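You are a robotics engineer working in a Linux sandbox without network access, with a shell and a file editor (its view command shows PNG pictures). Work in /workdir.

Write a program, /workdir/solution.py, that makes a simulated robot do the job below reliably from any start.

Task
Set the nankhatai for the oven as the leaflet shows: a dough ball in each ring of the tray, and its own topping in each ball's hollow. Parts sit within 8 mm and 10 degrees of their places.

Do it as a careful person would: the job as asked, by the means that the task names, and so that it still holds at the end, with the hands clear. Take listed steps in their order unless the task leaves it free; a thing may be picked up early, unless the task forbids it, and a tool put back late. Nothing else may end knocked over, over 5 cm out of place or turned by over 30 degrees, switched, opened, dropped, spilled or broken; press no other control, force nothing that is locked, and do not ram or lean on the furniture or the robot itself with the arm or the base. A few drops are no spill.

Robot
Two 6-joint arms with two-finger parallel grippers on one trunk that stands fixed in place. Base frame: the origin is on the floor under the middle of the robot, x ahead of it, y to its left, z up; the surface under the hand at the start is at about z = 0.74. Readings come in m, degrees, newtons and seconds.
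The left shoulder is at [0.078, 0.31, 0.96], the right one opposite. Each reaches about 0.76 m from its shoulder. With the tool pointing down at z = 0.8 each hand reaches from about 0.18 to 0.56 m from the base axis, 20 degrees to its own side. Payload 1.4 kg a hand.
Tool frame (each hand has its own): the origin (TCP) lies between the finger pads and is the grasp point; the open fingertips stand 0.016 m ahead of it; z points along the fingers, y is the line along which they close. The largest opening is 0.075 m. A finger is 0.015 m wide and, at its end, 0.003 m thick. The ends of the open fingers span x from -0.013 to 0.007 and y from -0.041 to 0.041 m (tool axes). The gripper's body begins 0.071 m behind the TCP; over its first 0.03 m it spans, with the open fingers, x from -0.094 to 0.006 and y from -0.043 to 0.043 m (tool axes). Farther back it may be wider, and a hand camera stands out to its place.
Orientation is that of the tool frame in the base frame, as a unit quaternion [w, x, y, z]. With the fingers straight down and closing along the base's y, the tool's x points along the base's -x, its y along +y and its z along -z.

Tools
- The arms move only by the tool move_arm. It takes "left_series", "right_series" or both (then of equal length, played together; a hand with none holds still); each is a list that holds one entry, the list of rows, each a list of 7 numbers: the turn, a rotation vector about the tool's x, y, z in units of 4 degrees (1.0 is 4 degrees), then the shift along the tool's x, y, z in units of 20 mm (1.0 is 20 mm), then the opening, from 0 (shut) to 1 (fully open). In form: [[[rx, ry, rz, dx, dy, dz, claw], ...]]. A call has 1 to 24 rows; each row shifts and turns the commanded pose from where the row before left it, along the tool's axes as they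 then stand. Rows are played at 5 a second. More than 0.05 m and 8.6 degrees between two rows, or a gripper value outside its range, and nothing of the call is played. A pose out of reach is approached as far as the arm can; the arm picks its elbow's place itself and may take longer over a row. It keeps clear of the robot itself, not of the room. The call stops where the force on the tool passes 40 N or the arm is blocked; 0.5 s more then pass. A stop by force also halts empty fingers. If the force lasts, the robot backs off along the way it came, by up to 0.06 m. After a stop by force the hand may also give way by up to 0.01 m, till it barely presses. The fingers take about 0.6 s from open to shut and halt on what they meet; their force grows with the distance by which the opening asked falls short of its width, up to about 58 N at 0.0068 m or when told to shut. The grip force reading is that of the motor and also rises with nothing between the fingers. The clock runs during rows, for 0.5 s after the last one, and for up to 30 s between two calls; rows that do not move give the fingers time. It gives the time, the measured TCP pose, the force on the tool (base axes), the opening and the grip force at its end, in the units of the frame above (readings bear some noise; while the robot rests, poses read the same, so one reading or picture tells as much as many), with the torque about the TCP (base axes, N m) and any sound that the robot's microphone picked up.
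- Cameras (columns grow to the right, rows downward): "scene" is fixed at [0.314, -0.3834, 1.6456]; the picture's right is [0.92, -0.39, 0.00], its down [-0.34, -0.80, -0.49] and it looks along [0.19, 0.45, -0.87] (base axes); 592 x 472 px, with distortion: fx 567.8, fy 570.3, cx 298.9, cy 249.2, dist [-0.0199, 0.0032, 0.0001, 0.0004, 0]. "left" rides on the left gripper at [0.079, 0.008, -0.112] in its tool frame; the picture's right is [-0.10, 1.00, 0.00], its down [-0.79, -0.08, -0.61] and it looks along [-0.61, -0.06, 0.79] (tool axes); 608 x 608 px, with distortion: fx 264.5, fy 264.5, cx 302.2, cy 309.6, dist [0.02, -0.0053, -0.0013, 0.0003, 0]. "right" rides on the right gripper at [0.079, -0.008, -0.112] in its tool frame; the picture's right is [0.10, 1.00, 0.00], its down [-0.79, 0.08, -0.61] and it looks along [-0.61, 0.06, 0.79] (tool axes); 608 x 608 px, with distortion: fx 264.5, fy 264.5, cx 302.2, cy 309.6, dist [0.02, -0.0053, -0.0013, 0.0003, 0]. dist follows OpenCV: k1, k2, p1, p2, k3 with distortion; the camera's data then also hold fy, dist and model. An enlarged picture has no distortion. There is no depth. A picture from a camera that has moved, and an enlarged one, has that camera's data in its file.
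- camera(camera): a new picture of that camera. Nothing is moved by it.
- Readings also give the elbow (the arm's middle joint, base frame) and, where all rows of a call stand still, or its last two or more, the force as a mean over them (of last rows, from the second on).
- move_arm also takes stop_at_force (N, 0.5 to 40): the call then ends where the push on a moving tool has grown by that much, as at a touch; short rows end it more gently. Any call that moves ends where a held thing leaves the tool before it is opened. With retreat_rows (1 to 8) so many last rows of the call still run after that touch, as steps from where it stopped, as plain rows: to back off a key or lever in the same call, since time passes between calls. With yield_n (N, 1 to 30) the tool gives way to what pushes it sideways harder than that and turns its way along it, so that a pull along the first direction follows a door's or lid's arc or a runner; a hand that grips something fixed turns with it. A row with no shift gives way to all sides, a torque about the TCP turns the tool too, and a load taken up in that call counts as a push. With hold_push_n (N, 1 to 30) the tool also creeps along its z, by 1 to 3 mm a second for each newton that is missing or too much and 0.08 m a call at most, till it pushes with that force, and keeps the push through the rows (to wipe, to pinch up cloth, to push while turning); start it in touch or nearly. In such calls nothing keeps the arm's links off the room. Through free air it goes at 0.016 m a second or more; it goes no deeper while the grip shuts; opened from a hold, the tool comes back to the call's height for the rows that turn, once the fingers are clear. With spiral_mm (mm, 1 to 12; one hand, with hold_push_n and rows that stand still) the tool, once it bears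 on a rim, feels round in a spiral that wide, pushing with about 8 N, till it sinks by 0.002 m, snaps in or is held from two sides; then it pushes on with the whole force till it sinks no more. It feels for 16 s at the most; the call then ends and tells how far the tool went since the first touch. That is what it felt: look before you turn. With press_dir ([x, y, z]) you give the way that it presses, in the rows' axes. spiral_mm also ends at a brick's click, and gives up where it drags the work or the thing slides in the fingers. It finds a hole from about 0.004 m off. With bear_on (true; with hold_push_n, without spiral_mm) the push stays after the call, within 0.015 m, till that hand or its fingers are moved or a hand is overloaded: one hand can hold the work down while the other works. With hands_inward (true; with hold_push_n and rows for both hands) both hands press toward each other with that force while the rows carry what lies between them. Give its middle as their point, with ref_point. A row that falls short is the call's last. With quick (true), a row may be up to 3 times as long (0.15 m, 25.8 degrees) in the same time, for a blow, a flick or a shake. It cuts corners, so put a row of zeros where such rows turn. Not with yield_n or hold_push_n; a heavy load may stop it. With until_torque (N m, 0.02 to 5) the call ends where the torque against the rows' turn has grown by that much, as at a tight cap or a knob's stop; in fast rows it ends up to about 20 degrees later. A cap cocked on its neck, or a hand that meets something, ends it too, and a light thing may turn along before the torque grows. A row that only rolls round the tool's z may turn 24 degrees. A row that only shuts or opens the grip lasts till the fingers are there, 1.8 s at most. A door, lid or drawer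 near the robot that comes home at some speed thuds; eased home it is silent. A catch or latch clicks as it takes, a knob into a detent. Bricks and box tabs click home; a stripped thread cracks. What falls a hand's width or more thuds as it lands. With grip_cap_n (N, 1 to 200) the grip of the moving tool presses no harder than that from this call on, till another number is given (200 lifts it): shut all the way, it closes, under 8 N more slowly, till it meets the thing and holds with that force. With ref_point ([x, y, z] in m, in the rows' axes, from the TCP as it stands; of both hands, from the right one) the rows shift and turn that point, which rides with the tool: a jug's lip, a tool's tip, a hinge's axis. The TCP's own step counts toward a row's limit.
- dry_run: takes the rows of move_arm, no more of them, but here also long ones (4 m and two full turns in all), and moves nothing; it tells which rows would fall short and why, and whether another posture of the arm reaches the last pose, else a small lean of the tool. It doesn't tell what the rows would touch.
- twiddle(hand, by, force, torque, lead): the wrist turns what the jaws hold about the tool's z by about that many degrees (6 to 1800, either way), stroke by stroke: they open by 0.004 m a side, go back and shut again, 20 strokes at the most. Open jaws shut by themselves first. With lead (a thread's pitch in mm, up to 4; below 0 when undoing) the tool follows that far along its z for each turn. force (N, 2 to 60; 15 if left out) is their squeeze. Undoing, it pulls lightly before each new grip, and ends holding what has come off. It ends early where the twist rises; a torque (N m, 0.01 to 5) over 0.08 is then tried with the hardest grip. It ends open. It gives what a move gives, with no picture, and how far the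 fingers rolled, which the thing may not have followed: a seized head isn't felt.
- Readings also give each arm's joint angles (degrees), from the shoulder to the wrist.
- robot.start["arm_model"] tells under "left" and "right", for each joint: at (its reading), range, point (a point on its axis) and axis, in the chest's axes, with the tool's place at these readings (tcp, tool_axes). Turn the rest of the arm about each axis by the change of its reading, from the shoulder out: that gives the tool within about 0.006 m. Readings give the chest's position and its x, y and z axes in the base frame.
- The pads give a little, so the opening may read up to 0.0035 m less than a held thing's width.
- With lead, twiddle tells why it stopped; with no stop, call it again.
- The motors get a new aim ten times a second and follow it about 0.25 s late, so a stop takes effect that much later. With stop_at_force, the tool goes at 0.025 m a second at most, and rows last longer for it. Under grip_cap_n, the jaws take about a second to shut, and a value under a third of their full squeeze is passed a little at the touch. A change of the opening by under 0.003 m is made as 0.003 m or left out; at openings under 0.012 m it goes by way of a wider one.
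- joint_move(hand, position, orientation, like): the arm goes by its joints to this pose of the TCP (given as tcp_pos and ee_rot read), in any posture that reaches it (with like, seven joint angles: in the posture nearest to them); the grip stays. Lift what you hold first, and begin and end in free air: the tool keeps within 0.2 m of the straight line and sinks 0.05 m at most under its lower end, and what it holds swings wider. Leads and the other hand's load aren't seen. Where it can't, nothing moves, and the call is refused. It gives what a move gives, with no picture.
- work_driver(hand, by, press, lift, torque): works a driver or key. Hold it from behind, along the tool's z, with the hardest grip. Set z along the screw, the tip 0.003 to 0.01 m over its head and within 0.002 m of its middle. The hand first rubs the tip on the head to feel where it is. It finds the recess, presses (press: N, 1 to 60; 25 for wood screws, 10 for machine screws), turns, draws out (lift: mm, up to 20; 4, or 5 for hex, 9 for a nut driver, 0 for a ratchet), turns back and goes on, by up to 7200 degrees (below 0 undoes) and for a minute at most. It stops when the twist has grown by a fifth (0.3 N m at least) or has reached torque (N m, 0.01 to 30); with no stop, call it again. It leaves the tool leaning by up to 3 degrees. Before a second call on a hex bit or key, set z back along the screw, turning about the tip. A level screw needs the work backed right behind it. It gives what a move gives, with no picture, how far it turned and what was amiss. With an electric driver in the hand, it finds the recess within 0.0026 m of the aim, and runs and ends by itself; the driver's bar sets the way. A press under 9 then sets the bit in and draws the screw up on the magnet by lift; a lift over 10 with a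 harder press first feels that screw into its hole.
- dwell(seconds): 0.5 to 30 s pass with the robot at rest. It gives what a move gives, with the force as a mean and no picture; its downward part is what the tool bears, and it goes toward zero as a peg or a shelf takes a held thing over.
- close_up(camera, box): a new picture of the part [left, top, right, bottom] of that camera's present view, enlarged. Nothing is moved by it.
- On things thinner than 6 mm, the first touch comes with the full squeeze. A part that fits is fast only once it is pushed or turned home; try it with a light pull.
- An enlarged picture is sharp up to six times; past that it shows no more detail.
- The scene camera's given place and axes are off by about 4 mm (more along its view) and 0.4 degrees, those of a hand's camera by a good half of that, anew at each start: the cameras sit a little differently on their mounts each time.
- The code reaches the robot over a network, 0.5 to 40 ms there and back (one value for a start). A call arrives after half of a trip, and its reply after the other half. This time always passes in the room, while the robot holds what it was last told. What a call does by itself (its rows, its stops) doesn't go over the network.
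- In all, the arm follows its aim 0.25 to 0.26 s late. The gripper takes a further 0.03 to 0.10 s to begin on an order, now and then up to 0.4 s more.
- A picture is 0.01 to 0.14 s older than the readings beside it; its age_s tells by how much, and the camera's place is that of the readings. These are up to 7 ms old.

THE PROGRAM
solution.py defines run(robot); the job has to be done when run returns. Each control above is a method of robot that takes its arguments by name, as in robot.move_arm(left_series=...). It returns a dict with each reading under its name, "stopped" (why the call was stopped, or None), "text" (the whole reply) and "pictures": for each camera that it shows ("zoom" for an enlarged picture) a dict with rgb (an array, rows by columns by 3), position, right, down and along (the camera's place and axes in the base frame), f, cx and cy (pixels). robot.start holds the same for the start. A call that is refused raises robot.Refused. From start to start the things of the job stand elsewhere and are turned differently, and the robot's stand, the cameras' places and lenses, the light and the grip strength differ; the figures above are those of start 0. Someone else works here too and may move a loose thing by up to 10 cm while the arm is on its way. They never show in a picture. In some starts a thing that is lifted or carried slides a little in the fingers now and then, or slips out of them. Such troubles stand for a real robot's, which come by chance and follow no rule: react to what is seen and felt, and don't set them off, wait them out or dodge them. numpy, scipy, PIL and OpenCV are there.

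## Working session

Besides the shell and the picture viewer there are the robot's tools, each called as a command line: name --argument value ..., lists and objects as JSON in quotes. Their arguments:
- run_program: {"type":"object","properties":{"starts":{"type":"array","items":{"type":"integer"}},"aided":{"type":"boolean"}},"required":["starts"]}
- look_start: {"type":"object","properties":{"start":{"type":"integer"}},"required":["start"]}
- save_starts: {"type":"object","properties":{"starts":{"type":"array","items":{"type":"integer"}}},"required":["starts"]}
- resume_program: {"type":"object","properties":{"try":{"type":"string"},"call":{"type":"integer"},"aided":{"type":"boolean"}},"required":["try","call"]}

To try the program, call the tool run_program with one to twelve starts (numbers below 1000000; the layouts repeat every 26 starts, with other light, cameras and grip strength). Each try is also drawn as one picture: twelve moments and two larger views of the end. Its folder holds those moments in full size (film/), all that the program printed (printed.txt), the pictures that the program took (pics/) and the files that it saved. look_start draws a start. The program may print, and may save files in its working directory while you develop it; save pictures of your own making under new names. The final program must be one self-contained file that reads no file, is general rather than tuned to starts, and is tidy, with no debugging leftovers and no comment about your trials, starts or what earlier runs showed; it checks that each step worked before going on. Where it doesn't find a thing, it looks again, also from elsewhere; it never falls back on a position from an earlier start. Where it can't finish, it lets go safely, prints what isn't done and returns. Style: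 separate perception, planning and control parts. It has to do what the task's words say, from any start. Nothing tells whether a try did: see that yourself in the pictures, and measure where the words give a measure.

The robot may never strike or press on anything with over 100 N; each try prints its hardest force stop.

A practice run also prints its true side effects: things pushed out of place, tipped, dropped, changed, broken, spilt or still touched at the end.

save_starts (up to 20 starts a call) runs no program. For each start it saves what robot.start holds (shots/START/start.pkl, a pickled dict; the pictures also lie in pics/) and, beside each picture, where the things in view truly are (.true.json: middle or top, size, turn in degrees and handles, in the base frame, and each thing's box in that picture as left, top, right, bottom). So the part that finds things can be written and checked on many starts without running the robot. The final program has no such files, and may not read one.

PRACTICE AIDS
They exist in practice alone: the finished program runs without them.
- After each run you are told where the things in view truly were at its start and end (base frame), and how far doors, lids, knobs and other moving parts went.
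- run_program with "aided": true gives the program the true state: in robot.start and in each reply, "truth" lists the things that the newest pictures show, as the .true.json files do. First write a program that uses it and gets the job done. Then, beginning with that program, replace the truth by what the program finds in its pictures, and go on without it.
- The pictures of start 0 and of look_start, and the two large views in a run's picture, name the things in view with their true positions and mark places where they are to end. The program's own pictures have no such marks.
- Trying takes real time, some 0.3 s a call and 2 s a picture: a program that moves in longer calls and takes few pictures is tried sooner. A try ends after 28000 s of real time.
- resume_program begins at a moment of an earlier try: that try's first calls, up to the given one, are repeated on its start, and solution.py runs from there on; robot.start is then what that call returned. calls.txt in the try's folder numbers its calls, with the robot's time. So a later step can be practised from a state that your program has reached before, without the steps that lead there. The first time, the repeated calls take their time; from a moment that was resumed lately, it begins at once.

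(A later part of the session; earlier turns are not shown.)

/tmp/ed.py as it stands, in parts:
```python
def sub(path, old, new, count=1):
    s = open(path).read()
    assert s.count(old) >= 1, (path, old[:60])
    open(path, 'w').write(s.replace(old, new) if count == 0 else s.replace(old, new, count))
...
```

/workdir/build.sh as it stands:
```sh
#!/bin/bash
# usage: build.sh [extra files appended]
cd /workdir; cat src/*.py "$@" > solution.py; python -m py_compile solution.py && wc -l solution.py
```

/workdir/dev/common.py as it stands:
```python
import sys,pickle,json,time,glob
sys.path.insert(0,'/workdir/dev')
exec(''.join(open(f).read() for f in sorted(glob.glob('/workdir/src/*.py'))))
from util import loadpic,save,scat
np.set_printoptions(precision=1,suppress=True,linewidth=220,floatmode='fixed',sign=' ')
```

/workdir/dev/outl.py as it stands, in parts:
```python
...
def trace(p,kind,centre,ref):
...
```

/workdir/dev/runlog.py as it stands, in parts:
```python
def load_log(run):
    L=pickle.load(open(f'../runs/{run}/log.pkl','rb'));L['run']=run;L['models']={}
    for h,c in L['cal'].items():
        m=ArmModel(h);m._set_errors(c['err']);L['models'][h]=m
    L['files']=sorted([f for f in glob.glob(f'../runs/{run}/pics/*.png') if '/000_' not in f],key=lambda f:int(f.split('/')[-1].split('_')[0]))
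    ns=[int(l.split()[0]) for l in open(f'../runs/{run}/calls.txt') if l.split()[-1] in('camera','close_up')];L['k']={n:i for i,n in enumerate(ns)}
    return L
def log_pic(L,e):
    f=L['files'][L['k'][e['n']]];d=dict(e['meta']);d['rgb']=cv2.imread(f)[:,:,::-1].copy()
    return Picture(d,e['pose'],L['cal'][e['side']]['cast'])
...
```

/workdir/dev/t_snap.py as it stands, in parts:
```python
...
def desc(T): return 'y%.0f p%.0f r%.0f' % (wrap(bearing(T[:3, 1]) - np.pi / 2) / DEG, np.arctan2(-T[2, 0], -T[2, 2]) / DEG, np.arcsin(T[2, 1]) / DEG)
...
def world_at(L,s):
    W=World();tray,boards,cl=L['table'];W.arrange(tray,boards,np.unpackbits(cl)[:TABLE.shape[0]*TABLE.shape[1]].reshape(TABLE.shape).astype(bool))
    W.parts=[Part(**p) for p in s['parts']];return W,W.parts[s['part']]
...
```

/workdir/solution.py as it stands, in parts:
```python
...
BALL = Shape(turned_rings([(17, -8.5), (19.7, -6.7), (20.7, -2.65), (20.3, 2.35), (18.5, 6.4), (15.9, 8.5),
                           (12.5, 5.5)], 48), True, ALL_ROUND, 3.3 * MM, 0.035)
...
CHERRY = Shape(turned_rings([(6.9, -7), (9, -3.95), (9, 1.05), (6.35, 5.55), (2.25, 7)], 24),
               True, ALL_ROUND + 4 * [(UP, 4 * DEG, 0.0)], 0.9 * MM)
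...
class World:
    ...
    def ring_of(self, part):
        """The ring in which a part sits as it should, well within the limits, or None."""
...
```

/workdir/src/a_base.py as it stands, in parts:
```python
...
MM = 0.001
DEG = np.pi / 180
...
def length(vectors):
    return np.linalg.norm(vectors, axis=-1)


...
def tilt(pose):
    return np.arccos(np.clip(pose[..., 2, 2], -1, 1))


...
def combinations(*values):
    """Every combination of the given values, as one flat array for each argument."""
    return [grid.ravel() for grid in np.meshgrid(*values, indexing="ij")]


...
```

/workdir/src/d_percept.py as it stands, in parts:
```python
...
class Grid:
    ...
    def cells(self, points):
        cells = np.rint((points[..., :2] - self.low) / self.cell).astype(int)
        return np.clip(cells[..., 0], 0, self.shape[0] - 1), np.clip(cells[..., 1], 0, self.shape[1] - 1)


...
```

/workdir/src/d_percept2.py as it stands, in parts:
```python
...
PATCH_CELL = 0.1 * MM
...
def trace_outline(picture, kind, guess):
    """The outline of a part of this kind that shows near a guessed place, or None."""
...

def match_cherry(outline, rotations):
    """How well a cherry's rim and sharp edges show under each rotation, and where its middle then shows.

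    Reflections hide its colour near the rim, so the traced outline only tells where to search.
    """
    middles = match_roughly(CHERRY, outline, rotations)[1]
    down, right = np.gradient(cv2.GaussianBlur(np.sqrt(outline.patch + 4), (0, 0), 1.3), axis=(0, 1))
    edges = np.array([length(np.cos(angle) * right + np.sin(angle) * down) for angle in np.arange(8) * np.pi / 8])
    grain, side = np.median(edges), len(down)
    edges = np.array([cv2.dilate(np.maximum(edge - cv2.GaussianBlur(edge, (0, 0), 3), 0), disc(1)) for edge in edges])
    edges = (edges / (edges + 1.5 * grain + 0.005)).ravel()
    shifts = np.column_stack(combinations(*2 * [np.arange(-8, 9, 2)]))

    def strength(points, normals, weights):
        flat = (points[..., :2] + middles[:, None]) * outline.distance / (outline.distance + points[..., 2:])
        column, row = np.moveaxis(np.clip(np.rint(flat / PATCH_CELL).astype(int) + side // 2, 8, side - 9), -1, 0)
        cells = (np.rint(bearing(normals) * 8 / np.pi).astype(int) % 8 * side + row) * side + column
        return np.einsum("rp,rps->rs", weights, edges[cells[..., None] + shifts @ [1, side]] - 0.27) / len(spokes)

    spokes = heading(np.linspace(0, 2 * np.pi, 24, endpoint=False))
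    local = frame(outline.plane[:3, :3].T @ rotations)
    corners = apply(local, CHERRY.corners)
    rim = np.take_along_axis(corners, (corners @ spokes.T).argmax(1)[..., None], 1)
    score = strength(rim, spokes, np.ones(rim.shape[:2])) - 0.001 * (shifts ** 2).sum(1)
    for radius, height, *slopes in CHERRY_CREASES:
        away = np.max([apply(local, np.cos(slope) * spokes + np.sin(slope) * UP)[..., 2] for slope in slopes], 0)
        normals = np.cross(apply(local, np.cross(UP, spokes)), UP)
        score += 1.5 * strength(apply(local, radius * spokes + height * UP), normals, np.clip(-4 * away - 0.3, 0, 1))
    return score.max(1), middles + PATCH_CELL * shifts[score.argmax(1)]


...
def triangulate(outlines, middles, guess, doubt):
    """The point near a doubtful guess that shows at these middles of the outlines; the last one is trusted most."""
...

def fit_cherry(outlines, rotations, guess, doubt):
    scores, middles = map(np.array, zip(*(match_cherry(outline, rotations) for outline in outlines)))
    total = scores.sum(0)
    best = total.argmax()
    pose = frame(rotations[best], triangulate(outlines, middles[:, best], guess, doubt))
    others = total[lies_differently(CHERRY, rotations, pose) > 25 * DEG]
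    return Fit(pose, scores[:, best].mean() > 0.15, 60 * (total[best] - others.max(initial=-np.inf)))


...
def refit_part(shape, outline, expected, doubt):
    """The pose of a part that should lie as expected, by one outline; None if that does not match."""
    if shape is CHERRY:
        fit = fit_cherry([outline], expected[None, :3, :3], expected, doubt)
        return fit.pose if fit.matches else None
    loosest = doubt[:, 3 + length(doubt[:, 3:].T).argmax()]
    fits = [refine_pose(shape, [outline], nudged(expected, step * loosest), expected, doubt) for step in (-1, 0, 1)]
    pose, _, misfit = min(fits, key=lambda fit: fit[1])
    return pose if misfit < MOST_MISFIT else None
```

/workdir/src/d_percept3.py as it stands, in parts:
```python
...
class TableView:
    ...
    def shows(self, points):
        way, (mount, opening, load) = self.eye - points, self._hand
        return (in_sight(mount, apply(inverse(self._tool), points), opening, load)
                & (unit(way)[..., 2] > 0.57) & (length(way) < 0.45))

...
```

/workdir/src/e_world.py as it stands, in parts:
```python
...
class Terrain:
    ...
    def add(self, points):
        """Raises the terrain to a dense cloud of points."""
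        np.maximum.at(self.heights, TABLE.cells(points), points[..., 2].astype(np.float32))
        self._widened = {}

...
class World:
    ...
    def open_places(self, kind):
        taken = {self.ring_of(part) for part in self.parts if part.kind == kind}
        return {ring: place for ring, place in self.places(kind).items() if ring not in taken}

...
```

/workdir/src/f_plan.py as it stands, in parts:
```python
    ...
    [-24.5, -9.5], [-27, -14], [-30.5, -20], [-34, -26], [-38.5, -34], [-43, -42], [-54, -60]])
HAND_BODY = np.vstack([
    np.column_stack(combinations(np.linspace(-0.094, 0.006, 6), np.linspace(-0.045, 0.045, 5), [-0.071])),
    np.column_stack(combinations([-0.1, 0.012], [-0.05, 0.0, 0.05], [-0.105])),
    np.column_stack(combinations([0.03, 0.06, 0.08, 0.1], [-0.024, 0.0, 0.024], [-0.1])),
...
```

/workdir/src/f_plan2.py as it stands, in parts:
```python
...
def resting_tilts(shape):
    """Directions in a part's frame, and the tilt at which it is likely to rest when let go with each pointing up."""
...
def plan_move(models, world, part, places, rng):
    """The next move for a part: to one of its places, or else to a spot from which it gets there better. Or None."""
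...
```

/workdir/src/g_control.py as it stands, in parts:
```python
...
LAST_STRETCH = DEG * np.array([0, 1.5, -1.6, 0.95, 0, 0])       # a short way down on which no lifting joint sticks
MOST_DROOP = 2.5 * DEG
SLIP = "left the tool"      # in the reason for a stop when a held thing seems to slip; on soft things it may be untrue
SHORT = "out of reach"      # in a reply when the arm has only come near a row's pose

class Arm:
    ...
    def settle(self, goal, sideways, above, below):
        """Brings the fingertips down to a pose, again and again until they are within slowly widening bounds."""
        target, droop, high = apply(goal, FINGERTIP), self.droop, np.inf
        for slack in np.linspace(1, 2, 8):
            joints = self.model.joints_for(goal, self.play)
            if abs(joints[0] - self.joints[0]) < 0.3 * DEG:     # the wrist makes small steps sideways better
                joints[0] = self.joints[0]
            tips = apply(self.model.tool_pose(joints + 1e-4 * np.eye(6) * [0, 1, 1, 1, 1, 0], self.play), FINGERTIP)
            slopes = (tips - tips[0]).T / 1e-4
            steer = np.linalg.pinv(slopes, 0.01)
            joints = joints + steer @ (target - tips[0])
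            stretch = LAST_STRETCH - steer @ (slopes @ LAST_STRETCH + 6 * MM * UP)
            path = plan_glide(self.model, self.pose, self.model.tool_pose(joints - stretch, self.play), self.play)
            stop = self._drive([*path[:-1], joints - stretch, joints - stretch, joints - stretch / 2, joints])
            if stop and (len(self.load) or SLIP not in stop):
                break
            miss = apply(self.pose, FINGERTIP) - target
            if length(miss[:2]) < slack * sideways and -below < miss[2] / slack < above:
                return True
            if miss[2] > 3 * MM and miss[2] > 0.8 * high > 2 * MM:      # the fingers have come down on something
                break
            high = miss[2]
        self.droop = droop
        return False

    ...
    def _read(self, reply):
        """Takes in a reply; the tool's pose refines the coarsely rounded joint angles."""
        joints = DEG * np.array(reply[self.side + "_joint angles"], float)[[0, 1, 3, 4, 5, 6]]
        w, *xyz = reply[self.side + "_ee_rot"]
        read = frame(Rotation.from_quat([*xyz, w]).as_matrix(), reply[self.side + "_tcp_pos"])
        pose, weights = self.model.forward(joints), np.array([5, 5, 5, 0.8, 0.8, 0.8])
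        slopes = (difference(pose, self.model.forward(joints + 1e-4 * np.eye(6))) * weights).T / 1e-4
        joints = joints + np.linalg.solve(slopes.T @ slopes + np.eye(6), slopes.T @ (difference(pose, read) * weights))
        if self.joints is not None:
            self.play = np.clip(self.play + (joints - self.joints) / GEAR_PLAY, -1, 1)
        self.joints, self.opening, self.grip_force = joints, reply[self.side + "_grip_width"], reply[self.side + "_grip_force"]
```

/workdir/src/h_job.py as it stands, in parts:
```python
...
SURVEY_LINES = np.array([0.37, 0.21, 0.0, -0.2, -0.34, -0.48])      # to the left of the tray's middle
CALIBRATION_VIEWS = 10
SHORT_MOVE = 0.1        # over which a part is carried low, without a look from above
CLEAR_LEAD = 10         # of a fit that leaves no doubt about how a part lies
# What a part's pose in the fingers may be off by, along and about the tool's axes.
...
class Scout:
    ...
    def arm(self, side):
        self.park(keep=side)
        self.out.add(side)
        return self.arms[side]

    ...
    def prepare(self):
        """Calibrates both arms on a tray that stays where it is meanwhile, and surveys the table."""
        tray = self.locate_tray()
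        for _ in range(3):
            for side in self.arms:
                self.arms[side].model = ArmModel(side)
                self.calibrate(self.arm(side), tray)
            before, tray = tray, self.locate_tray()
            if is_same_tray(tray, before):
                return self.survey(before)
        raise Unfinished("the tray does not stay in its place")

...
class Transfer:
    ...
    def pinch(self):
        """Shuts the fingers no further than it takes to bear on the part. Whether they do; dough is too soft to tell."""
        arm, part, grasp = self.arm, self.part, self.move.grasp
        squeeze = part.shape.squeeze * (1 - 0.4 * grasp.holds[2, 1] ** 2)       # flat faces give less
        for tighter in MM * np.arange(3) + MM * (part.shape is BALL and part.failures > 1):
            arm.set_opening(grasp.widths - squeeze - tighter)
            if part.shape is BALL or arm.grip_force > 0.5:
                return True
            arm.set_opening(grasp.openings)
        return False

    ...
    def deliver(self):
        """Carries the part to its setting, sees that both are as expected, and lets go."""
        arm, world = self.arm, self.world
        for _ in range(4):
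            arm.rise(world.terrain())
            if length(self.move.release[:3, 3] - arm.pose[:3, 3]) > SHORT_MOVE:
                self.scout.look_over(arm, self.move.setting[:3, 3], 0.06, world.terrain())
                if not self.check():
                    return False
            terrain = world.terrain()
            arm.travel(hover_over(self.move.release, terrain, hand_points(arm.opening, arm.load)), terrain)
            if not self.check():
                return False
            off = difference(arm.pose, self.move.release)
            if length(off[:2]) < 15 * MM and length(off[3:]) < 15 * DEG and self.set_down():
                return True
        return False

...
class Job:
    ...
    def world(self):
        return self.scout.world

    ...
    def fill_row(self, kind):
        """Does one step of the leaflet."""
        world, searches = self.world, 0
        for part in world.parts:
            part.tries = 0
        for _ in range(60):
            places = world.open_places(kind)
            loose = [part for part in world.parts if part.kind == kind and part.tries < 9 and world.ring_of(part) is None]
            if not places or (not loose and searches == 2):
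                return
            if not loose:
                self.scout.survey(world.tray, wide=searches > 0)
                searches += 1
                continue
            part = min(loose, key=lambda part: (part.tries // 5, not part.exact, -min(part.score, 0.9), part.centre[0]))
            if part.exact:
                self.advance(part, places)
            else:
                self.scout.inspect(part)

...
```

View /workdir/viz/a.png

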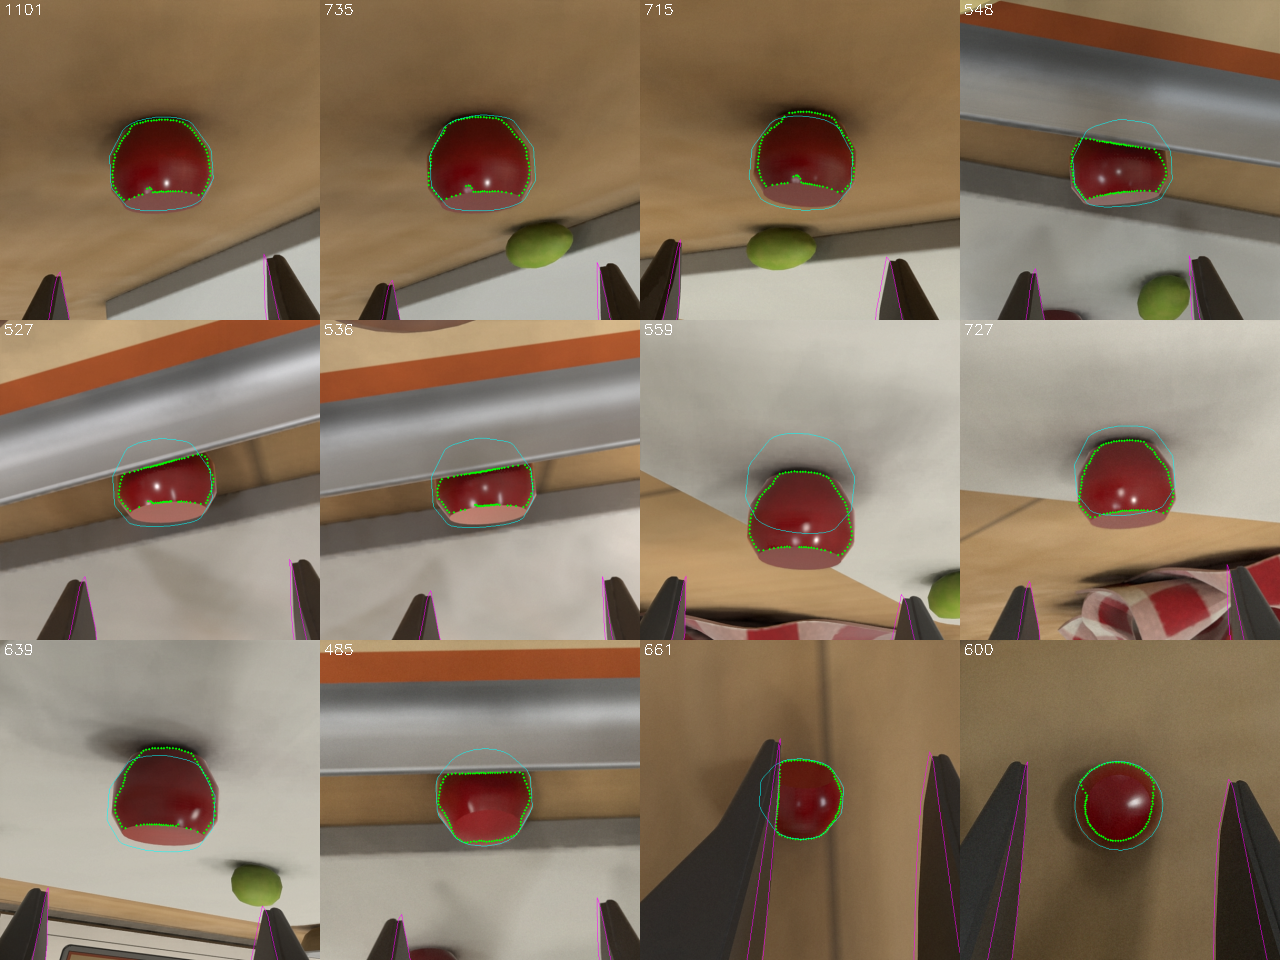

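```bash
cd /workdir && cat /tmp/ed.py; python - <<'EOF'
exec(open('/tmp/ed.py').read())
p='src/d_percept2.py'
sub(p,'''def match_cherry(outline, rotations):
    """How well a cherry's rim and sharp edges show under each rotation, and where its middle then shows.

    Reflections hide its colour near the rim, so the traced outline only tells where to search.
    """''','''def match_cherry(outline, rotations, reach):
    """How well a cherry's rim and sharp edges show under each rotation, and where its middle then shows.

    Reflections hide its colour near the rim, so the traced outline only tells where to search, within `reach` cells.
    """''')
sub(p,"combinations(*2 * [np.arange(-8, 9, 2)])","combinations(*2 * [np.arange(-reach, reach + 1, 2)])")
sub(p,'''        column, row = np.moveaxis(np.clip(np.rint(flat / PATCH_CELL).astype(int) + side // 2, 8, side - 9), -1, 0)
''','''        pixels = np.clip(np.rint(flat / PATCH_CELL).astype(int) + side // 2, reach, side - reach - 1)
        column, row = np.moveaxis(pixels, -1, 0)
''')
sub(p,"- 0.001 * (shifts ** 2).sum(1)","- 0.064 * ((shifts / reach) ** 2).sum(1)")
sub(p,'''def fit_cherry(outlines, rotations, guess, doubt):
    scores, middles = map(np.array, zip(*(match_cherry(outline, rotations) for outline in outlines)))''','''def fit_cherry(outlines, rotations, guess, doubt, reach=8):
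    scores, middles = map(np.array, zip(*(match_cherry(outline, rotations, reach) for outline in outlines)))''')
sub(p,"fit = fit_cherry([outline], expected[None, :3, :3], expected, doubt)","fit = fit_cherry([outline], expected[None, :3, :3], expected, doubt, 26)")
EOF
cd dev; cat > t_rem.py <<'EOF'
exec(open('common.py').read());exec(open('runlog.py').read())
rows=[]
for d in sorted(glob.glob('/workdir/runs/030_start*')):
    run=d.split('/')[-1]; L=load_log(run)
    for e in L['outl']:
        if e['kind']!='cherry' or e['held'] or not e.get('fits'): continue
        f=e['fits'][0]
        if f['count']!=1 or 'doubt' not in f or e['opening']>0.07: continue
        pic=log_pic(L,e); o=trace_outline(pic,'cherry',e['guess'])
        g=f['guess']; s,m=match_cherry(o,g[None,:3,:3],8); s2,m2=match_cherry(o,g[None,:3,:3],26)
        pose=triangulate([o],m,g,f['doubt']); pr=triangulate([o],m2,g,f['doubt'])
        rows.append((s[0],'%.2f'%s2[0],run[-2:],e['n'],round(tilt(g)/DEG),round(np.arctan2(-e['tool'][2,0],-e['tool'][2,2])/DEG),(pose-g[:3,3])*1000,(pr-g[:3,3])*1000,length(pose-pr)*1000))
for r in sorted(rows,key=lambda r:r[0]):
    if r[0]<0.4 or r[-1]>0.3: print('%.2f'%r[0],*r[1:-1])
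EOF
python t_rem.py
```

```text
def sub(path, old, new, count=1):
    s = open(path).read()
    assert s.count(old) >= 1, (path, old[:60])
    open(path, 'w').write(s.replace(old, new) if count == 0 else s.replace(old, new, count))
def between(path, first, last, new):
    s = open(path).read()
    i = s.index(first); j = len(s) if last is None else s.index(last, i)
    open(path, 'w').write(s[:i] + new + s[j:])
0.02 0.91 73 1101 180 48 [-0.4  0.4 -1.5] [-0.1 -0.2  0.4]
0.02 0.35 69 527 159 31 [ 1.0  0.2 -0.5] [ 1.1  0.6 -1.0]
0.03 0.31 69 536 159 37 [ 0.6 -0.7  1.5] [ 0.5  0.6 -0.8]
0.06 0.90 73 735 180 49 [-0.8  0.1 -1.5] [-0.4 -0.4  0.4]
0.08 0.52 57 559 176 46 [ 1.6 -0.6  5.1] [ 1.8 -0.7  5.9]
0.08 0.82 73 715 180 48 [-0.3  1.1 -2.7] [ 0.2  0.6 -0.7]
0.09 0.84 57 727 180 50 [ 0.4  0.7 -1.1] [ 0.6  0.4  0.3]
0.09 0.80 73 1077 180 49 [-0.5  0.5 -1.6] [-0.4 -0.1  0.2]
0.10 0.99 57 639 180 50 [-0.9  0.1 -2.4] [-0.5  0.3 -0.9]
0.11 0.88 57 678 180 49 [ 1.0  1.3 -1.9] [ 1.4  0.7  0.2]
0.11 0.42 66 661 122 -37 [-1.6  0.6  0.5] [ 0.3  0.1 -0.1]
0.12 0.59 57 485 0 35 [ 0.5 -1.1  1.8] [ 0.6 -0.1  0.3]
0.14 0.79 73 621 180 50 [-0.7  0.4 -1.9] [-0.3 -0.2  0.2]
0.15 0.83 73 770 180 49 [-1.2  0.1 -3.3] [-0.3 -0.1 -0.8]
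0.17 0.81 73 609 180 50 [ 0.2  0.6 -1.9] [ 0.5  0.1 -0.0]
0.22 0.87 73 1089 180 48 [-1.1  0.1 -1.4] [-0.7 -0.4  0.4]
0.22 0.33 73 548 164 38 [-0.8 -0.3 -0.0] [-0.8 -0.3 -0.0]
0.23 0.93 61 600 0 -29 [ 0.8 -0.8  0.0] [ 0.7 -1.2  0.0]
0.29 1.38 73 723 180 -39 [ 0.6  0.8  0.0] [ 0.8  0.6 -0.0]
0.30 0.40 69 572 159 1 [ 1.5  0.2  0.1] [ 1.5  0.3 -0.0]
0.35 0.66 60 597 91 41 [-0.1  0.4  0.6] [-0.2  0.2  0.3]
0.37 0.60 69 627 91 -35 [ 0.8 -0.5  0.2] [ 0.4 -0.4  0.1]
0.37 0.43 73 536 164 36 [-0.6  0.0 -0.3] [-0.6  0.0 -0.3]
```

```bash
cd /workdir && python - <<'EOF'
exec(open('/tmp/ed.py').read())
sub('src/f_plan.py','''HAND_BODY = np.vstack([
''','''HAND_BODY = np.vstack([
    np.column_stack(combinations([-0.094], np.linspace(-0.045, 0.045, 5), [-0.052])),
''')
p='src/g_control.py'
sub(p,'''            if miss[2] > 3 * MM and miss[2] > 0.8 * high > 2 * MM:      # the fingers have come down on something
''','''            if miss[2] > 3 * MM and miss[2] > 0.8 * high > 2 * MM and self.lift > TOUCH:
''')
sub(p,'''MOST_DROOP = 2.5 * DEG
''','''MOST_DROOP = 2.5 * DEG
TOUCH = 2.8                 # newtons of upward force that tell that the hand has come down on something
''')
sub(p,'''        self.joints, self.opening, self.grip_force = joints, reply[self.side + "_grip_width"], reply[self.side + "_grip_force"]
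''','''        self.joints, self.lift = joints, reply[self.side + "_wrist_force"][2]
        self.opening, self.grip_force = reply[self.side + "_grip_width"], reply[self.side + "_grip_force"]
''')
EOF
cat dev/t_snap.py; cat > dev/t_fz.py <<'EOF'
import re,glob,numpy as np
ok=[];bad=[]
for d in sorted(glob.glob('/workdir/runs/030_start*')):
    f=[]
    for x in open(d+'/trace.txt'):
        s = re.search(r'settle (\w+) calls (\d+) miss \[([^\]]*)\].* F \[([^\]]*)\]', x)
        if s and s[1]=='True': f.append(float(s[4].split(',')[2]))
    print(d[-7:],np.percentile(f,[0,10,50,90,100]))
EOF
python dev/t_fz.py
```

```text
exec(open('common.py').read());exec(open('runlog.py').read())
def desc(T): return 'y%.0f p%.0f r%.0f' % (wrap(bearing(T[:3, 1]) - np.pi / 2) / DEG, np.arctan2(-T[2, 0], -T[2, 2]) / DEG, np.arcsin(T[2, 1]) / DEG)
def pdesc(T): return '%s t%.0f yaw%.0f' % (T[:3, 3] * 1000, tilt(T) / DEG, bearing(T[:3, 0]) / DEG)
def show(tag,part,mv,t0):
    print(' ',tag,mv and (mv.side,'w%.1f gap%.1f'%(mv.grasp.widths*1000,(mv.grasp.openings-mv.grasp.widths)*500),desc(part.pose@mv.grasp.holds),'r%.2f'%mv.grasp.risks,mv.ring,pdesc(mv.setting),'risk %.2f'%mv.risk),'%.1fs'%(time.time()-t0))
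def world_at(L,s):
    W=World();tray,boards,cl=L['table'];W.arrange(tray,boards,np.unpackbits(cl)[:TABLE.shape[0]*TABLE.shape[1]].reshape(TABLE.shape).astype(bool))
    W.parts=[Part(**p) for p in s['parts']];return W,W.parts[s['part']]
rng=np.random.default_rng(0)
if __name__=='__main__':
  for a in sys.argv[1:]:
    run,r=a.split(':');lo,hi=map(int,r.split('-'));L=load_log(run);models=list(L['models'].values())
    for s in L['snaps']:
        if lo<=s['n']<=hi:
            W,part=world_at(L,s);print(run,s['n'],part.kind,pdesc(part.pose),'edge %.1f'%(1000*max(inside_plate(*b,part.centre) for b in W.boards)))
            t0=time.time();mv=plan_move(models,W,part,W.open_places(part.kind),rng);show('move',part,mv,t0)
            if mv is None or mv.grasp.risks>0.8: t0=time.time();show('free',part,plan_freeing(models,W,part,rng),t0)
start52 [-1.5   0.26  1.1   1.74  2.2 ]
start53 [-0.3   0.3   1.    1.76  2.5 ]
start55 [-0.1   0.3   1.    1.77  3.1 ]
start57 [-0.5   0.3   0.9   1.85  4.9 ]
start60 [-0.4   0.1   0.95  1.7   2.7 ]
start61 [-0.3  0.3  1.   1.7  3.7]
start65 [-0.1   0.2   1.    1.88  8.  ]
start66 [-0.2   0.13  0.8   1.51  2.  ]
start69 [-0.7   0.27  1.    1.73  2.2 ]
start71 [-0.4   0.33  1.1   1.97  2.5 ]
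start73 [-0.4   0.14  1.1   1.6   2.7 ]
start75 [-0.6   0.13  0.9   1.67  2.  ]
```

```bash
cd /workdir/dev && cat > t_right.py <<'EOF'
__name__='x'
exec(open('t_snap.py').read())
import sys
seen=set()
for d in sorted(glob.glob('/workdir/runs/030_start*')):
    run=d.split('/')[-1];L=load_log(run);models=list(L['models'].values())
    for s in L['snaps']:
        p=s['parts'][s['part']]
        if tilt(p['pose'])<float(sys.argv[1])*DEG or tilt(p['pose'])>float(sys.argv[2])*DEG: continue
        key=(run,p['kind'],round(p['pose'][0,3]*50),round(p['pose'][1,3]*50))
        if key in seen: continue
        seen.add(key)
        W,part=world_at(L,s);t0=time.time();mv=plan_move(models,W,part,W.open_places(part.kind),rng)
        ups,tl=resting_tilts(part.shape)
        print(run[-2:],s['n'],part.kind[:4],'t%.0f'%(tilt(part.pose)/DEG),mv and ('w%.1f'%(mv.grasp.widths*1000),desc(part.pose@mv.grasp.holds),desc(mv.release),'t%.0f'%(tilt(mv.setting)/DEG),'rest %.0f'%(tl[cKDTree(ups).query(mv.setting[2,:3])[1]]/DEG),'drop %.1f' % (1000 * (mv.release - mv.setting @ mv.grasp.holds)[2, 3]),'r%.2f/%.2f'%(mv.grasp.risks,mv.risk)))
EOF
python t_right.py 140 181
```

```text
52 388 almo t180 ('w23.4', 'y-10 p50 r0', 'y-69 p-33 r4', 't97', 'rest 100', 'drop 3.8', 'r0.59/5.63')
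53 906 pist t180 ('w11.4', 'y-19 p44 r-0', 'y99 p-39 r-1', 't97', 'rest 117', 'drop 0.8', 'r0.35/5.79')
55 762 pist t180 ('w11.4', 'y62 p48 r-0', 'y-70 p-41 r-0', 't91', 'rest 100', 'drop 1.0', 'r0.72/5.71')
55 792 pist t180 ('w11.4', 'y139 p-32 r2', 'y-65 p47 r-16', 't100', 'rest 101', 'drop 4.3', 'r0.19/5.42')
55 819 pist t180 ('w11.4', 'y65 p49 r1', 'y114 p-30 r14', 't101', 'rest 96', 'drop 2.1', 'r0.31/5.75')
55 840 pist t180 ('w11.4', 'y-95 p-32 r-0', 'y-45 p50 r-3', 't98', 'rest 108', 'drop 0.8', 'r0.17/5.44')
55 928 pist t180 ('w11.4', 'y144 p-38 r-1', 'y32 p44 r-10', 't98', 'rest 94', 'drop 0.8', 'r0.40/5.22')
57 514 cher t160 ('w17.8', 'y13 p47 r7', 'y95 p-36 r3', 't79', 'rest 84', 'drop 0.8', 'r0.35/4.73')
57 556 cher t176 ('w18.0', 'y-64 p50 r3', 'y109 p-36 r0', 't91', 'rest 91', 'drop 0.8', 'r0.95/5.57')
57 674 cher t180 ('w18.0', 'y-45 p50 r0', 'y-108 p-34 r-5', 't96', 'rest 91', 'drop 0.8', 'r0.24/4.91')
57 830 pist t180 ('w20.2', 'y-8 p46 r0', 'y95 p-36 r3', 't98', 'rest 96', 'drop 1.6', 'r0.92/5.79')
57 855 pist t160 ('w20.2', 'y59 p32 r-1', 'y-29 p-28 r-2', 't101', 'rest 96', 'drop 1.9', 'r0.80/5.61')
61 504 cher t161 ('w17.8', 'y66 p41 r7', 'y77 p-32 r1', 't89', 'rest 89', 'drop 0.8', 'r0.43/4.95')
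65 539 pist t180 ('w11.4', 'y-95 p50 r-1', 'y-34 p-32 r13', 't98', 'rest 100', 'drop 1.0', 'r0.34/5.28')
65 626 pist t180 ('w11.6', 'y85 p47 r-21', 'y80 p-27 r24', 't95', 'rest 83', 'drop 1.8', 'r1.11/5.61')
65 817 pist t180 ('w11.4', 'y106 p-33 r-1', 'y-81 p48 r-8', 't99', 'rest 108', 'drop 2.7', 'r0.37/5.66')
66 391 almo t180 ('w13.8', 'y-67 p49 r-6', 'y-82 p-30 r19', 't98', 'rest 73', 'drop 2.9', 'r1.21/5.55')
66 464 almo t180 ('w23.4', 'y3 p-26 r-0', 'y-61 p49 r2', 't105', 'rest 112', 'drop 0.8', 'r0.45/5.80')
69 523 cher t159 ('w17.8', 'y-92 p41 r8', 'y-107 p-27 r3', 't92', 'rest 89', 'drop 0.8', 'r0.33/4.86')
69 594 cher t160 ('w18.0', 'y-78 p47 r6', 'y96 p-35 r-3', 't79', 'rest 84', 'drop 0.8', 'r0.28/4.64')
71 427 almo t180 ('w23.4', 'y-88 p44 r0', 'y-38 p-29 r1', 't107', 'rest 124', 'drop 0.8', 'r0.49/6.05')
71 449 almo t180 ('w23.4', 'y-100 p-34 r-0', 'y89 p49 r14', 't97', 'rest 102', 'drop 4.8', 'r0.38/5.71')
71 529 almo t180 ('w13.8', 'y-74 p49 r-0', 'y68 p-37 r7', 't94', 'rest 112', 'drop 0.8', 'r0.33/5.57')
71 557 almo t180 ('w23.4', 'y-76 p-33 r1', 'y76 p47 r2', 't99', 'rest 100', 'drop 2.1', 'r0.45/5.45')
73 532 cher t164 ('w17.8', 'y-74 p40 r-6', 'y89 p-32 r-1', 't93', 'rest 90', 'drop 0.8', 'r0.32/4.89')
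73 605 cher t180 ('w17.8', 'y-52 p50 r-0', 'y79 p-36 r2', 't94', 'rest 93', 'drop 1.6', 'r0.32/5.10')
75 369 almo t180 ('w23.4', 'y-67 p45 r0', 'y78 p-34 r-0', 't101', 'rest 108', 'drop 0.9', 'r0.40/5.53')
75 395 almo t180 ('w23.4', 'y59 p-32 r-0', 'y-93 p47 r-2', 't102', 'rest 100', 'drop 3.0', 'r0.32/5.39')
75 645 almo t180 ('w23.4', 'y49 p49 r1', 'y-59 p-33 r-7', 't97', 'rest 102', 'drop 4.2', 'r0.54/5.70')
```

```bash
cd /workdir && cat > dev/t_rel.py <<'EOF'
import sys, re, glob
rows = []
for d in sorted(glob.glob('/workdir/runs/0[23]*_start*')):
    try: L = open(d + '/trace.txt').read().split('\n')
    except Exception: continue
    for i, l in enumerate(L):
        m = re.search(r'PLAN (\w+) (\w+) w([\d.]+) gap([\d.]+) y(-?\d+) p(-?\d+) r(-?\d+).*ring None \[.*\] t(\d+) yaw\S+ y\S+ p(\S+) r(\S+) drop (\S+)', l)
        if not m or int(m[8]) < 25: continue
        if any('FREEING (' in x or 'TWIST' in x for x in L[i + 1:i + 3]): continue
        t0 = re.search(r'inspect \w+ \[[^\]]*\] t(\d+)', L[i - 1])
        held = None
        for x in L[i + 1:i + 40]:
            if 'PLAN' in x or 'FAILED' in x: break
            h = re.search(r' hold .* t(\d+) \|.*true t(\d+)', x)
            if h: held = h[1], h[2]
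            s = re.search(r'inspect %s \[[^\]]*\] t(\d+)' % m[1], x)
            if s:
                rows.append((m[1][:4], float(m[3]) > 16, int(m[8]), 'from', t0 and t0[1], 'held', held, 'p', m[6], m[9], 'r', m[10], 'drop', m[11], '->', s[1], d[-11:], l.split()[0])); break
for r in sorted(rows, key=lambda r: r[:3]):
    if r[0] in sys.argv[1] and r[2] >= int(sys.argv[2]): print(*r)
EOF
python dev/t_rel.py almo 60 | tr -d "'(),"; python dev/t_rel.py pist 60 | tr -d "'(),"
```

```text
almo False 71 from 100 held 70 72 p 1 8 r -19 drop 0.9 -> 72 030_start71 [634
almo False 72 from 89 held 73 70 p 12 1 r 17 drop 1.2 -> 74 /023_start0 [378
almo False 72 from 100 held 74 74 p 2 -8 r 18 drop 0.8 -> 72 026_start19 [396
almo False 73 from 100 held 75 74 p -5 -10 r 18 drop 0.8 -> 71 026_start14 [978
almo False 74 from 100 held 75 74 p 5 8 r -16 drop 0.9 -> 72 030_start52 [412
almo False 74 from 100 held 75 74 p 1 -9 r 16 drop 0.8 -> 72 030_start75 [665
almo False 85 from 180 held 86 86 p 50 -45 r -8 drop 2.0 -> 0 030_start66 [464
almo False 85 from 180 held 88 89 p 49 -45 r 6 drop 0.8 -> 180 030_start71 [529
almo False 93 from 178 held 99 99 p 49 -35 r 29 drop 5.2 -> 179 026_start14 [340
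almo True 86 from 177 held 91 92 p 48 -43 r -3 drop 3.6 -> 178 026_start23 [1534
almo True 89 from 180 held 92 92 p 49 -42 r -7 drop 3.4 -> 100 026_start14 [950
almo True 89 from 180 held 94 94 p 49 -42 r -8 drop 3.0 -> 98 026_start23 [2033
almo True 90 from 178 held 93 92 p 50 -42 r -6 drop 5.2 -> 179 026_start23 [1579
almo True 90 from 180 held 93 93 p -39 51 r 3 drop 3.5 -> 100 030_start71 [612
almo True 92 from 180 held 94 95 p 46 -42 r -5 drop 4.0 -> 100 030_start52 [388
almo True 92 from 180 held 93 95 p 50 -38 r 1 drop 2.1 -> 180 030_start75 [369
almo True 93 from 176 held 96 93 p 48 -43 r -3 drop 3.4 -> 89 /023_start0 [353
almo True 93 from 177 held 96 98 p 43 -42 r -5 drop 2.6 -> 180 026_start23 [342
almo True 94 from 180 held 97 97 p -37 50 r -2 drop 1.6 -> 180 030_start75 [463
almo True 95 from 0 held 95 95 p -35 50 r 2 drop 4.8 -> 100 030_start75 [645
almo True 97 from 179 held 98 98 p 42 -41 r 1 drop 1.7 -> 180 026_start14 [368
almo True 97 from 180 held 100 100 p 42 -40 r 2 drop 2.2 -> 180 030_start71 [427
almo True 98 from 179 held 102 101 p 44 -37 r 6 drop 3.8 -> 175 026_start19 [349
almo True 99 from 175 held 100 95 p 45 -40 r 1 drop 0.8 -> 100 026_start19 [371
pist False 63 from 97 held 65 0 p 50 -30 r 27 drop 2.3 -> 160 /026_start3 [922
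pist False 64 from 98 held 65 0 p 48 -33 r -26 drop 2.1 -> 98 /023_start6 [1178
pist False 67 from 97 held 69 0 p 43 -33 r 23 drop 4.0 -> 98 /026_start7 [759
pist False 68 from 97 held 68 67 p 48 -36 r 22 drop 2.4 -> 125 026_start19 [660
pist False 71 from 97 held 74 0 p 46 -38 r -15 drop 0.8 -> 122 030_start55 [947
pist False 72 from 126 held 73 71 p 51 -38 r 20 drop 2.8 -> 0 030_start53 [931
pist False 73 from 98 held 73 0 p 43 -29 r 19 drop 1.3 -> 76 /026_start7 [789
pist False 81 from 149 held 83 88 p 48 -35 r 16 drop 1.3 -> 157 026_start19 [1214
pist False 83 from 153 held 82 90 p 50 -36 r 11 drop 1.0 -> 150 026_start19 [968
pist False 86 from 180 held 88 88 p 49 -45 r 2 drop 0.8 -> 0 026_start13 [553
pist False 86 from 180 held 87 87 p 48 -46 r 4 drop 0.8 -> 126 030_start53 [906
pist False 86 from 180 held 89 0 p 48 -46 r 3 drop 0.8 -> 180 030_start55 [762
pist False 87 from 160 held 88 0 p 49 -41 r 5 drop 0.8 -> 97 /026_start3 [898
pist False 88 from 180 held 90 0 p 49 -42 r -3 drop 0.8 -> 180 030_start55 [792
pist False 89 from 180 held 90 0 p 50 -42 r 4 drop 2.4 -> 0 /023_start7 [815
pist False 89 from 180 held 90 0 p -43 48 r -13 drop 0.9 -> 97 030_start55 [928
pist False 89 from 180 held 91 90 p 50 -41 r 4 drop 0.8 -> 125 030_start65 [817
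pist False 93 from 180 held 93 76 p 48 -39 r 11 drop 0.8 -> 0 /026_start7 [623
pist False 94 from 179 held 96 0 p 48 -39 r 15 drop 1.6 -> 180 /026_start3 [828
pist False 95 from 180 held 96 0 p 46 -39 r 8 drop 0.8 -> 160 030_start57 [830
pist False 96 from 180 held 97 0 p -39 45 r -2 drop 0.8 -> 180 030_start55 [901
pist False 97 from 180 held 97 0 p -36 47 r -9 drop 0.8 -> 179 /026_start3 [851
pist False 97 from 179 held 99 97 p 43 -40 r 7 drop 0.8 -> 97 /026_start7 [735
pist False 97 from 180 held 99 98 p 44 -39 r 10 drop 0.8 -> 127 030_start65 [626
pist False 100 from 179 held 100 0 p -39 40 r -20 drop 1.9 -> 160 /026_start3 [876
pist False 100 from 180 held 100 0 p 43 -36 r 17 drop 2.1 -> 180 030_start55 [819
pist True 74 from 159 held 83 92 p 47 -38 r -8 drop 3.9 -> 168 026_start19 [1145
pist True 79 from 168 held 81 90 p 49 -40 r 1 drop 2.7 -> 149 026_start19 [1181
pist True 93 from 160 held 95 0 p 32 -35 r -5 drop 2.9 -> 98 030_start57 [855
pist True 99 from 180 held 101 101 p 43 -37 r 2 drop 3.0 -> 98 023_start18 [687
```

```bash
cd /workdir && python - <<'EOF'
exec(open('/tmp/ed.py').read())
p='src/h_job.py'
sub(p,'''            if part.shape is BALL or arm.grip_force > 0.5:
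''','''            if part.shape is BALL or arm.grip_force > (0.5 if part.shape is CHERRY else 1.2):
''')
sub(p,'''        for _ in range(60):
            places = world.open_places(kind)
            loose = [part for part in world.parts if part.kind == kind and part.tries < 9 and world.ring_of(part) is None]
''','''        for _ in range(6 * MOST_TRIES):
            places = world.open_places(kind)
            loose = [part for part in world.parts
                     if part.kind == kind and part.tries < MOST_TRIES and world.ring_of(part) is None]
''')
sub(p,'''CALIBRATION_VIEWS = 10
''','''CALIBRATION_VIEWS = 10
MOST_TRIES = 24         # moves of one part before the next step is begun without it
''')
sub(p,'''        for _ in range(4):
            for _ in range(8):''','''        for _ in range(3):
            for _ in range(12):''')
EOF
./build.sh; awk 'length > 120 {print FILENAME": "FNR": "length}' src/*.py | wc -l; awk 'length > 120 {print FILENAME":"FNR": "$0}' src/*.py
python - <<'EOF'
import ast,re,collections
s=open('/workdir/solution.py').read(); t=ast.parse(s)
names=collections.Counter(re.findall(r'[A-Za-z_]\w*',s))
for n in ast.walk(t):
    if isinstance(n,(ast.FunctionDef,ast.ClassDef)) and names[n.name]<2: print('unused',n.name)
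    if isinstance(n,ast.Name) and isinstance(n.ctx,ast.Store) and names[n.id]<2: print('unused var',n.id)
    if isinstance(n,ast.Attribute) and isinstance(n.ctx,ast.Store) and names[n.attr]<2: print('unused attr',n.attr)
    if isinstance(n,ast.alias) and names[(n.asname or n.name)]<2: print('unused import',n.name)
    if isinstance(n,ast.FunctionDef):
        used={m.id for m in ast.walk(n) if isinstance(m,ast.Name) and isinstance(m.ctx,ast.Load)}
        for a in n.args.args:
            if a.arg not in used and a.arg!='self': print('unused arg',n.name,a.arg)
        for m in ast.walk(n):
            if isinstance(m,ast.Name) and isinstance(m.ctx,ast.Store) and m.id not in used and m.id!='_': print('unused local',n.name,m.id)
EOF
```

```text
2165 solution.py
31
src/d_percept.py:149:     return nudged(given, change * camera_doubt), np.linalg.inv(fit.jac.T @ fit.jac) * np.outer(camera_doubt, camera_doubt)
src/d_percept2.py:111:         yaw, pitch, roll = combinations(*(DEG * np.arange(*steps) for steps in ((0, 360, 15), (-60, 61, 20), (0, 360, 30))))
src/d_percept2.py:192:         change = np.linalg.solve((slopes.T * weights) @ slopes + damping, slopes.T @ (weights * gaps) - stiffness @ state)
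src/d_percept3.py:111:         for cell in np.argwhere(peaks & morph(seen, "narrow", shape.radius) & (points[..., 0] > LEAST_X) & (points[..., 0] < MOST_X)):
src/d_percept3.py:135:         cv2.drawContours(solid, cv2.findContours(mask.astype(np.uint8), cv2.RETR_EXTERNAL, cv2.CHAIN_APPROX_NONE)[0], -1, 1, -1)
src/d_percept3.py:141:             boards.append((frame(turn(2, angle * DEG), [*TABLE.place(centre), BOARD_Z]), TABLE.cell * np.array(size) + MM))
src/e_world.py:30:         rays = part.centre + unit(eyes - part.centre)[..., None, :] * (part.shape.radius + MM * np.arange(5, 80, 3))[:, None]
src/e_world.py:59:         return self.centre + BALL.skin * (np.array([self.shape.radius] * 2 + [0.6 * self.shape.height]) + 2 * MM) / BALL.skin.max(0)
src/e_world.py:73:         for pose, size, z in [(*board, BOARD_Z) for board in boards] + [(tray, TRAY_SIZE, RIM_Z), (tray, LINER_SIZE, LINER_Z)]:
src/e_world.py:101:             if not self.clutter[TABLE.cells(point)] and not any(self._explains(part, kind, eye, point) for part in known):
src/e_world.py:115:         terrain, centre = self._terrain(other for other in self.parts if other.exact and other is not part), outline.plane[:3, 3]
src/e_world.py:157:         """The poses in which the parts of a kind are to end, by ring; toppings have none until their balls are there."""
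src/e_world.py:171:             if part.exact and max(shifts) < most_shift and lies_differently(part.shape, part.pose, place) < 0.8 * MOST_TURN:
src/e_world.py:190:         gaps = {other: length((other.centre - point)[:2]) - other.shape.radius - part.shape.radius for other in self.parts
src/e_world.py:197:         around = points[:, None] + np.vstack([radius * heading(np.arange(20) * np.pi / 10) for radius in (0, 0.018, 0.034)])
src/f_plan.py:121:     steps = int(np.ceil(max(2, length(extent[:3]) / 0.026, length(extent[3:]) / (5 * DEG), abs(last - first).max() / (5.5 * DEG))))
src/f_plan2.py:79:     choice, off, lines = (each[abs(lines[:, 2]) < 0.75] for each in (choice, off, lines * rng.choice([-1, 1], (count, 1))))
src/f_plan2.py:121:     risks[best] += np.where(lift < 7.5 * MM, 0.2 * (lift / (4 * MM)) ** 2, np.inf) + room_risk(tools[best], fingers, terrain)
src/f_plan2.py:208:     rotations = hand_rotation(yaws, rng.uniform(*PITCHES, count), rng.normal(0, 10 * DEG, count)) @ inverse(held.holds)[:, :3, :3]
src/f_plan2.py:230:     move = least_risky([move] + [plan_relay(model, shape, grasps, settings, onward, terrain, rng) for model, grasps in options])
src/f_plan2.py:247:     return least_risky(best_move(model, shape, terrain, *pairs(within_reach(model, proposed, part.pose), settings, extra))
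src/f_plan2.py:256:     return least_risky(best_move(model, BALL, terrain, *pairs(within_reach(model, proposed, ball.pose), settings, 1 - shares))
src/f_plan2.py:263:     if ROWS[ball.kind] == ROWS[nut.kind] and tilt(nut.pose) < 6 * DEG and length((nut.centre - ball.centre)[:2]) < 5 * MM:
src/g_control.py:110:         """Drives along a planned way in free air; plans again after a slip, and once with a detour after another stop."""
src/g_control.py:141:         """Plays the rows that take the commanded pose through those of these joint aims. Gives the reason for a stop."""
src/h_job.py:53:         return self.arm(min(self.arms, key=lambda side: length(point - self.arms[side].model.foot) - 0.08 * (side in self.out)))
src/h_job.py:58:         pose = plan_overview(arm.model, arm.joints, centre, radius, terrain, self.rng, arm.opening if loaded else OPEN, arm.load)
src/h_job.py:185:         if pose is None or length(pose[:3, 3] - part.centre) > 3.5 * MM or lies_differently(part.shape, pose, part.pose) > 6 * DEG:
src/h_job.py:237:         """Shuts the fingers no further than it takes to bear on the part. Whether they do; dough is too soft to tell."""
src/h_job.py:337:         """Goes through the leaflet's steps and looks at the result, until nothing is missing or nothing more can be done."""
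src/h_job.py:353:         placed = Counter(part.kind for part in self.world.parts if self.world.ring_of(part) is not None) if self.world else Counter()
unused __post_init__
unused __getitem__
unused __len__
```

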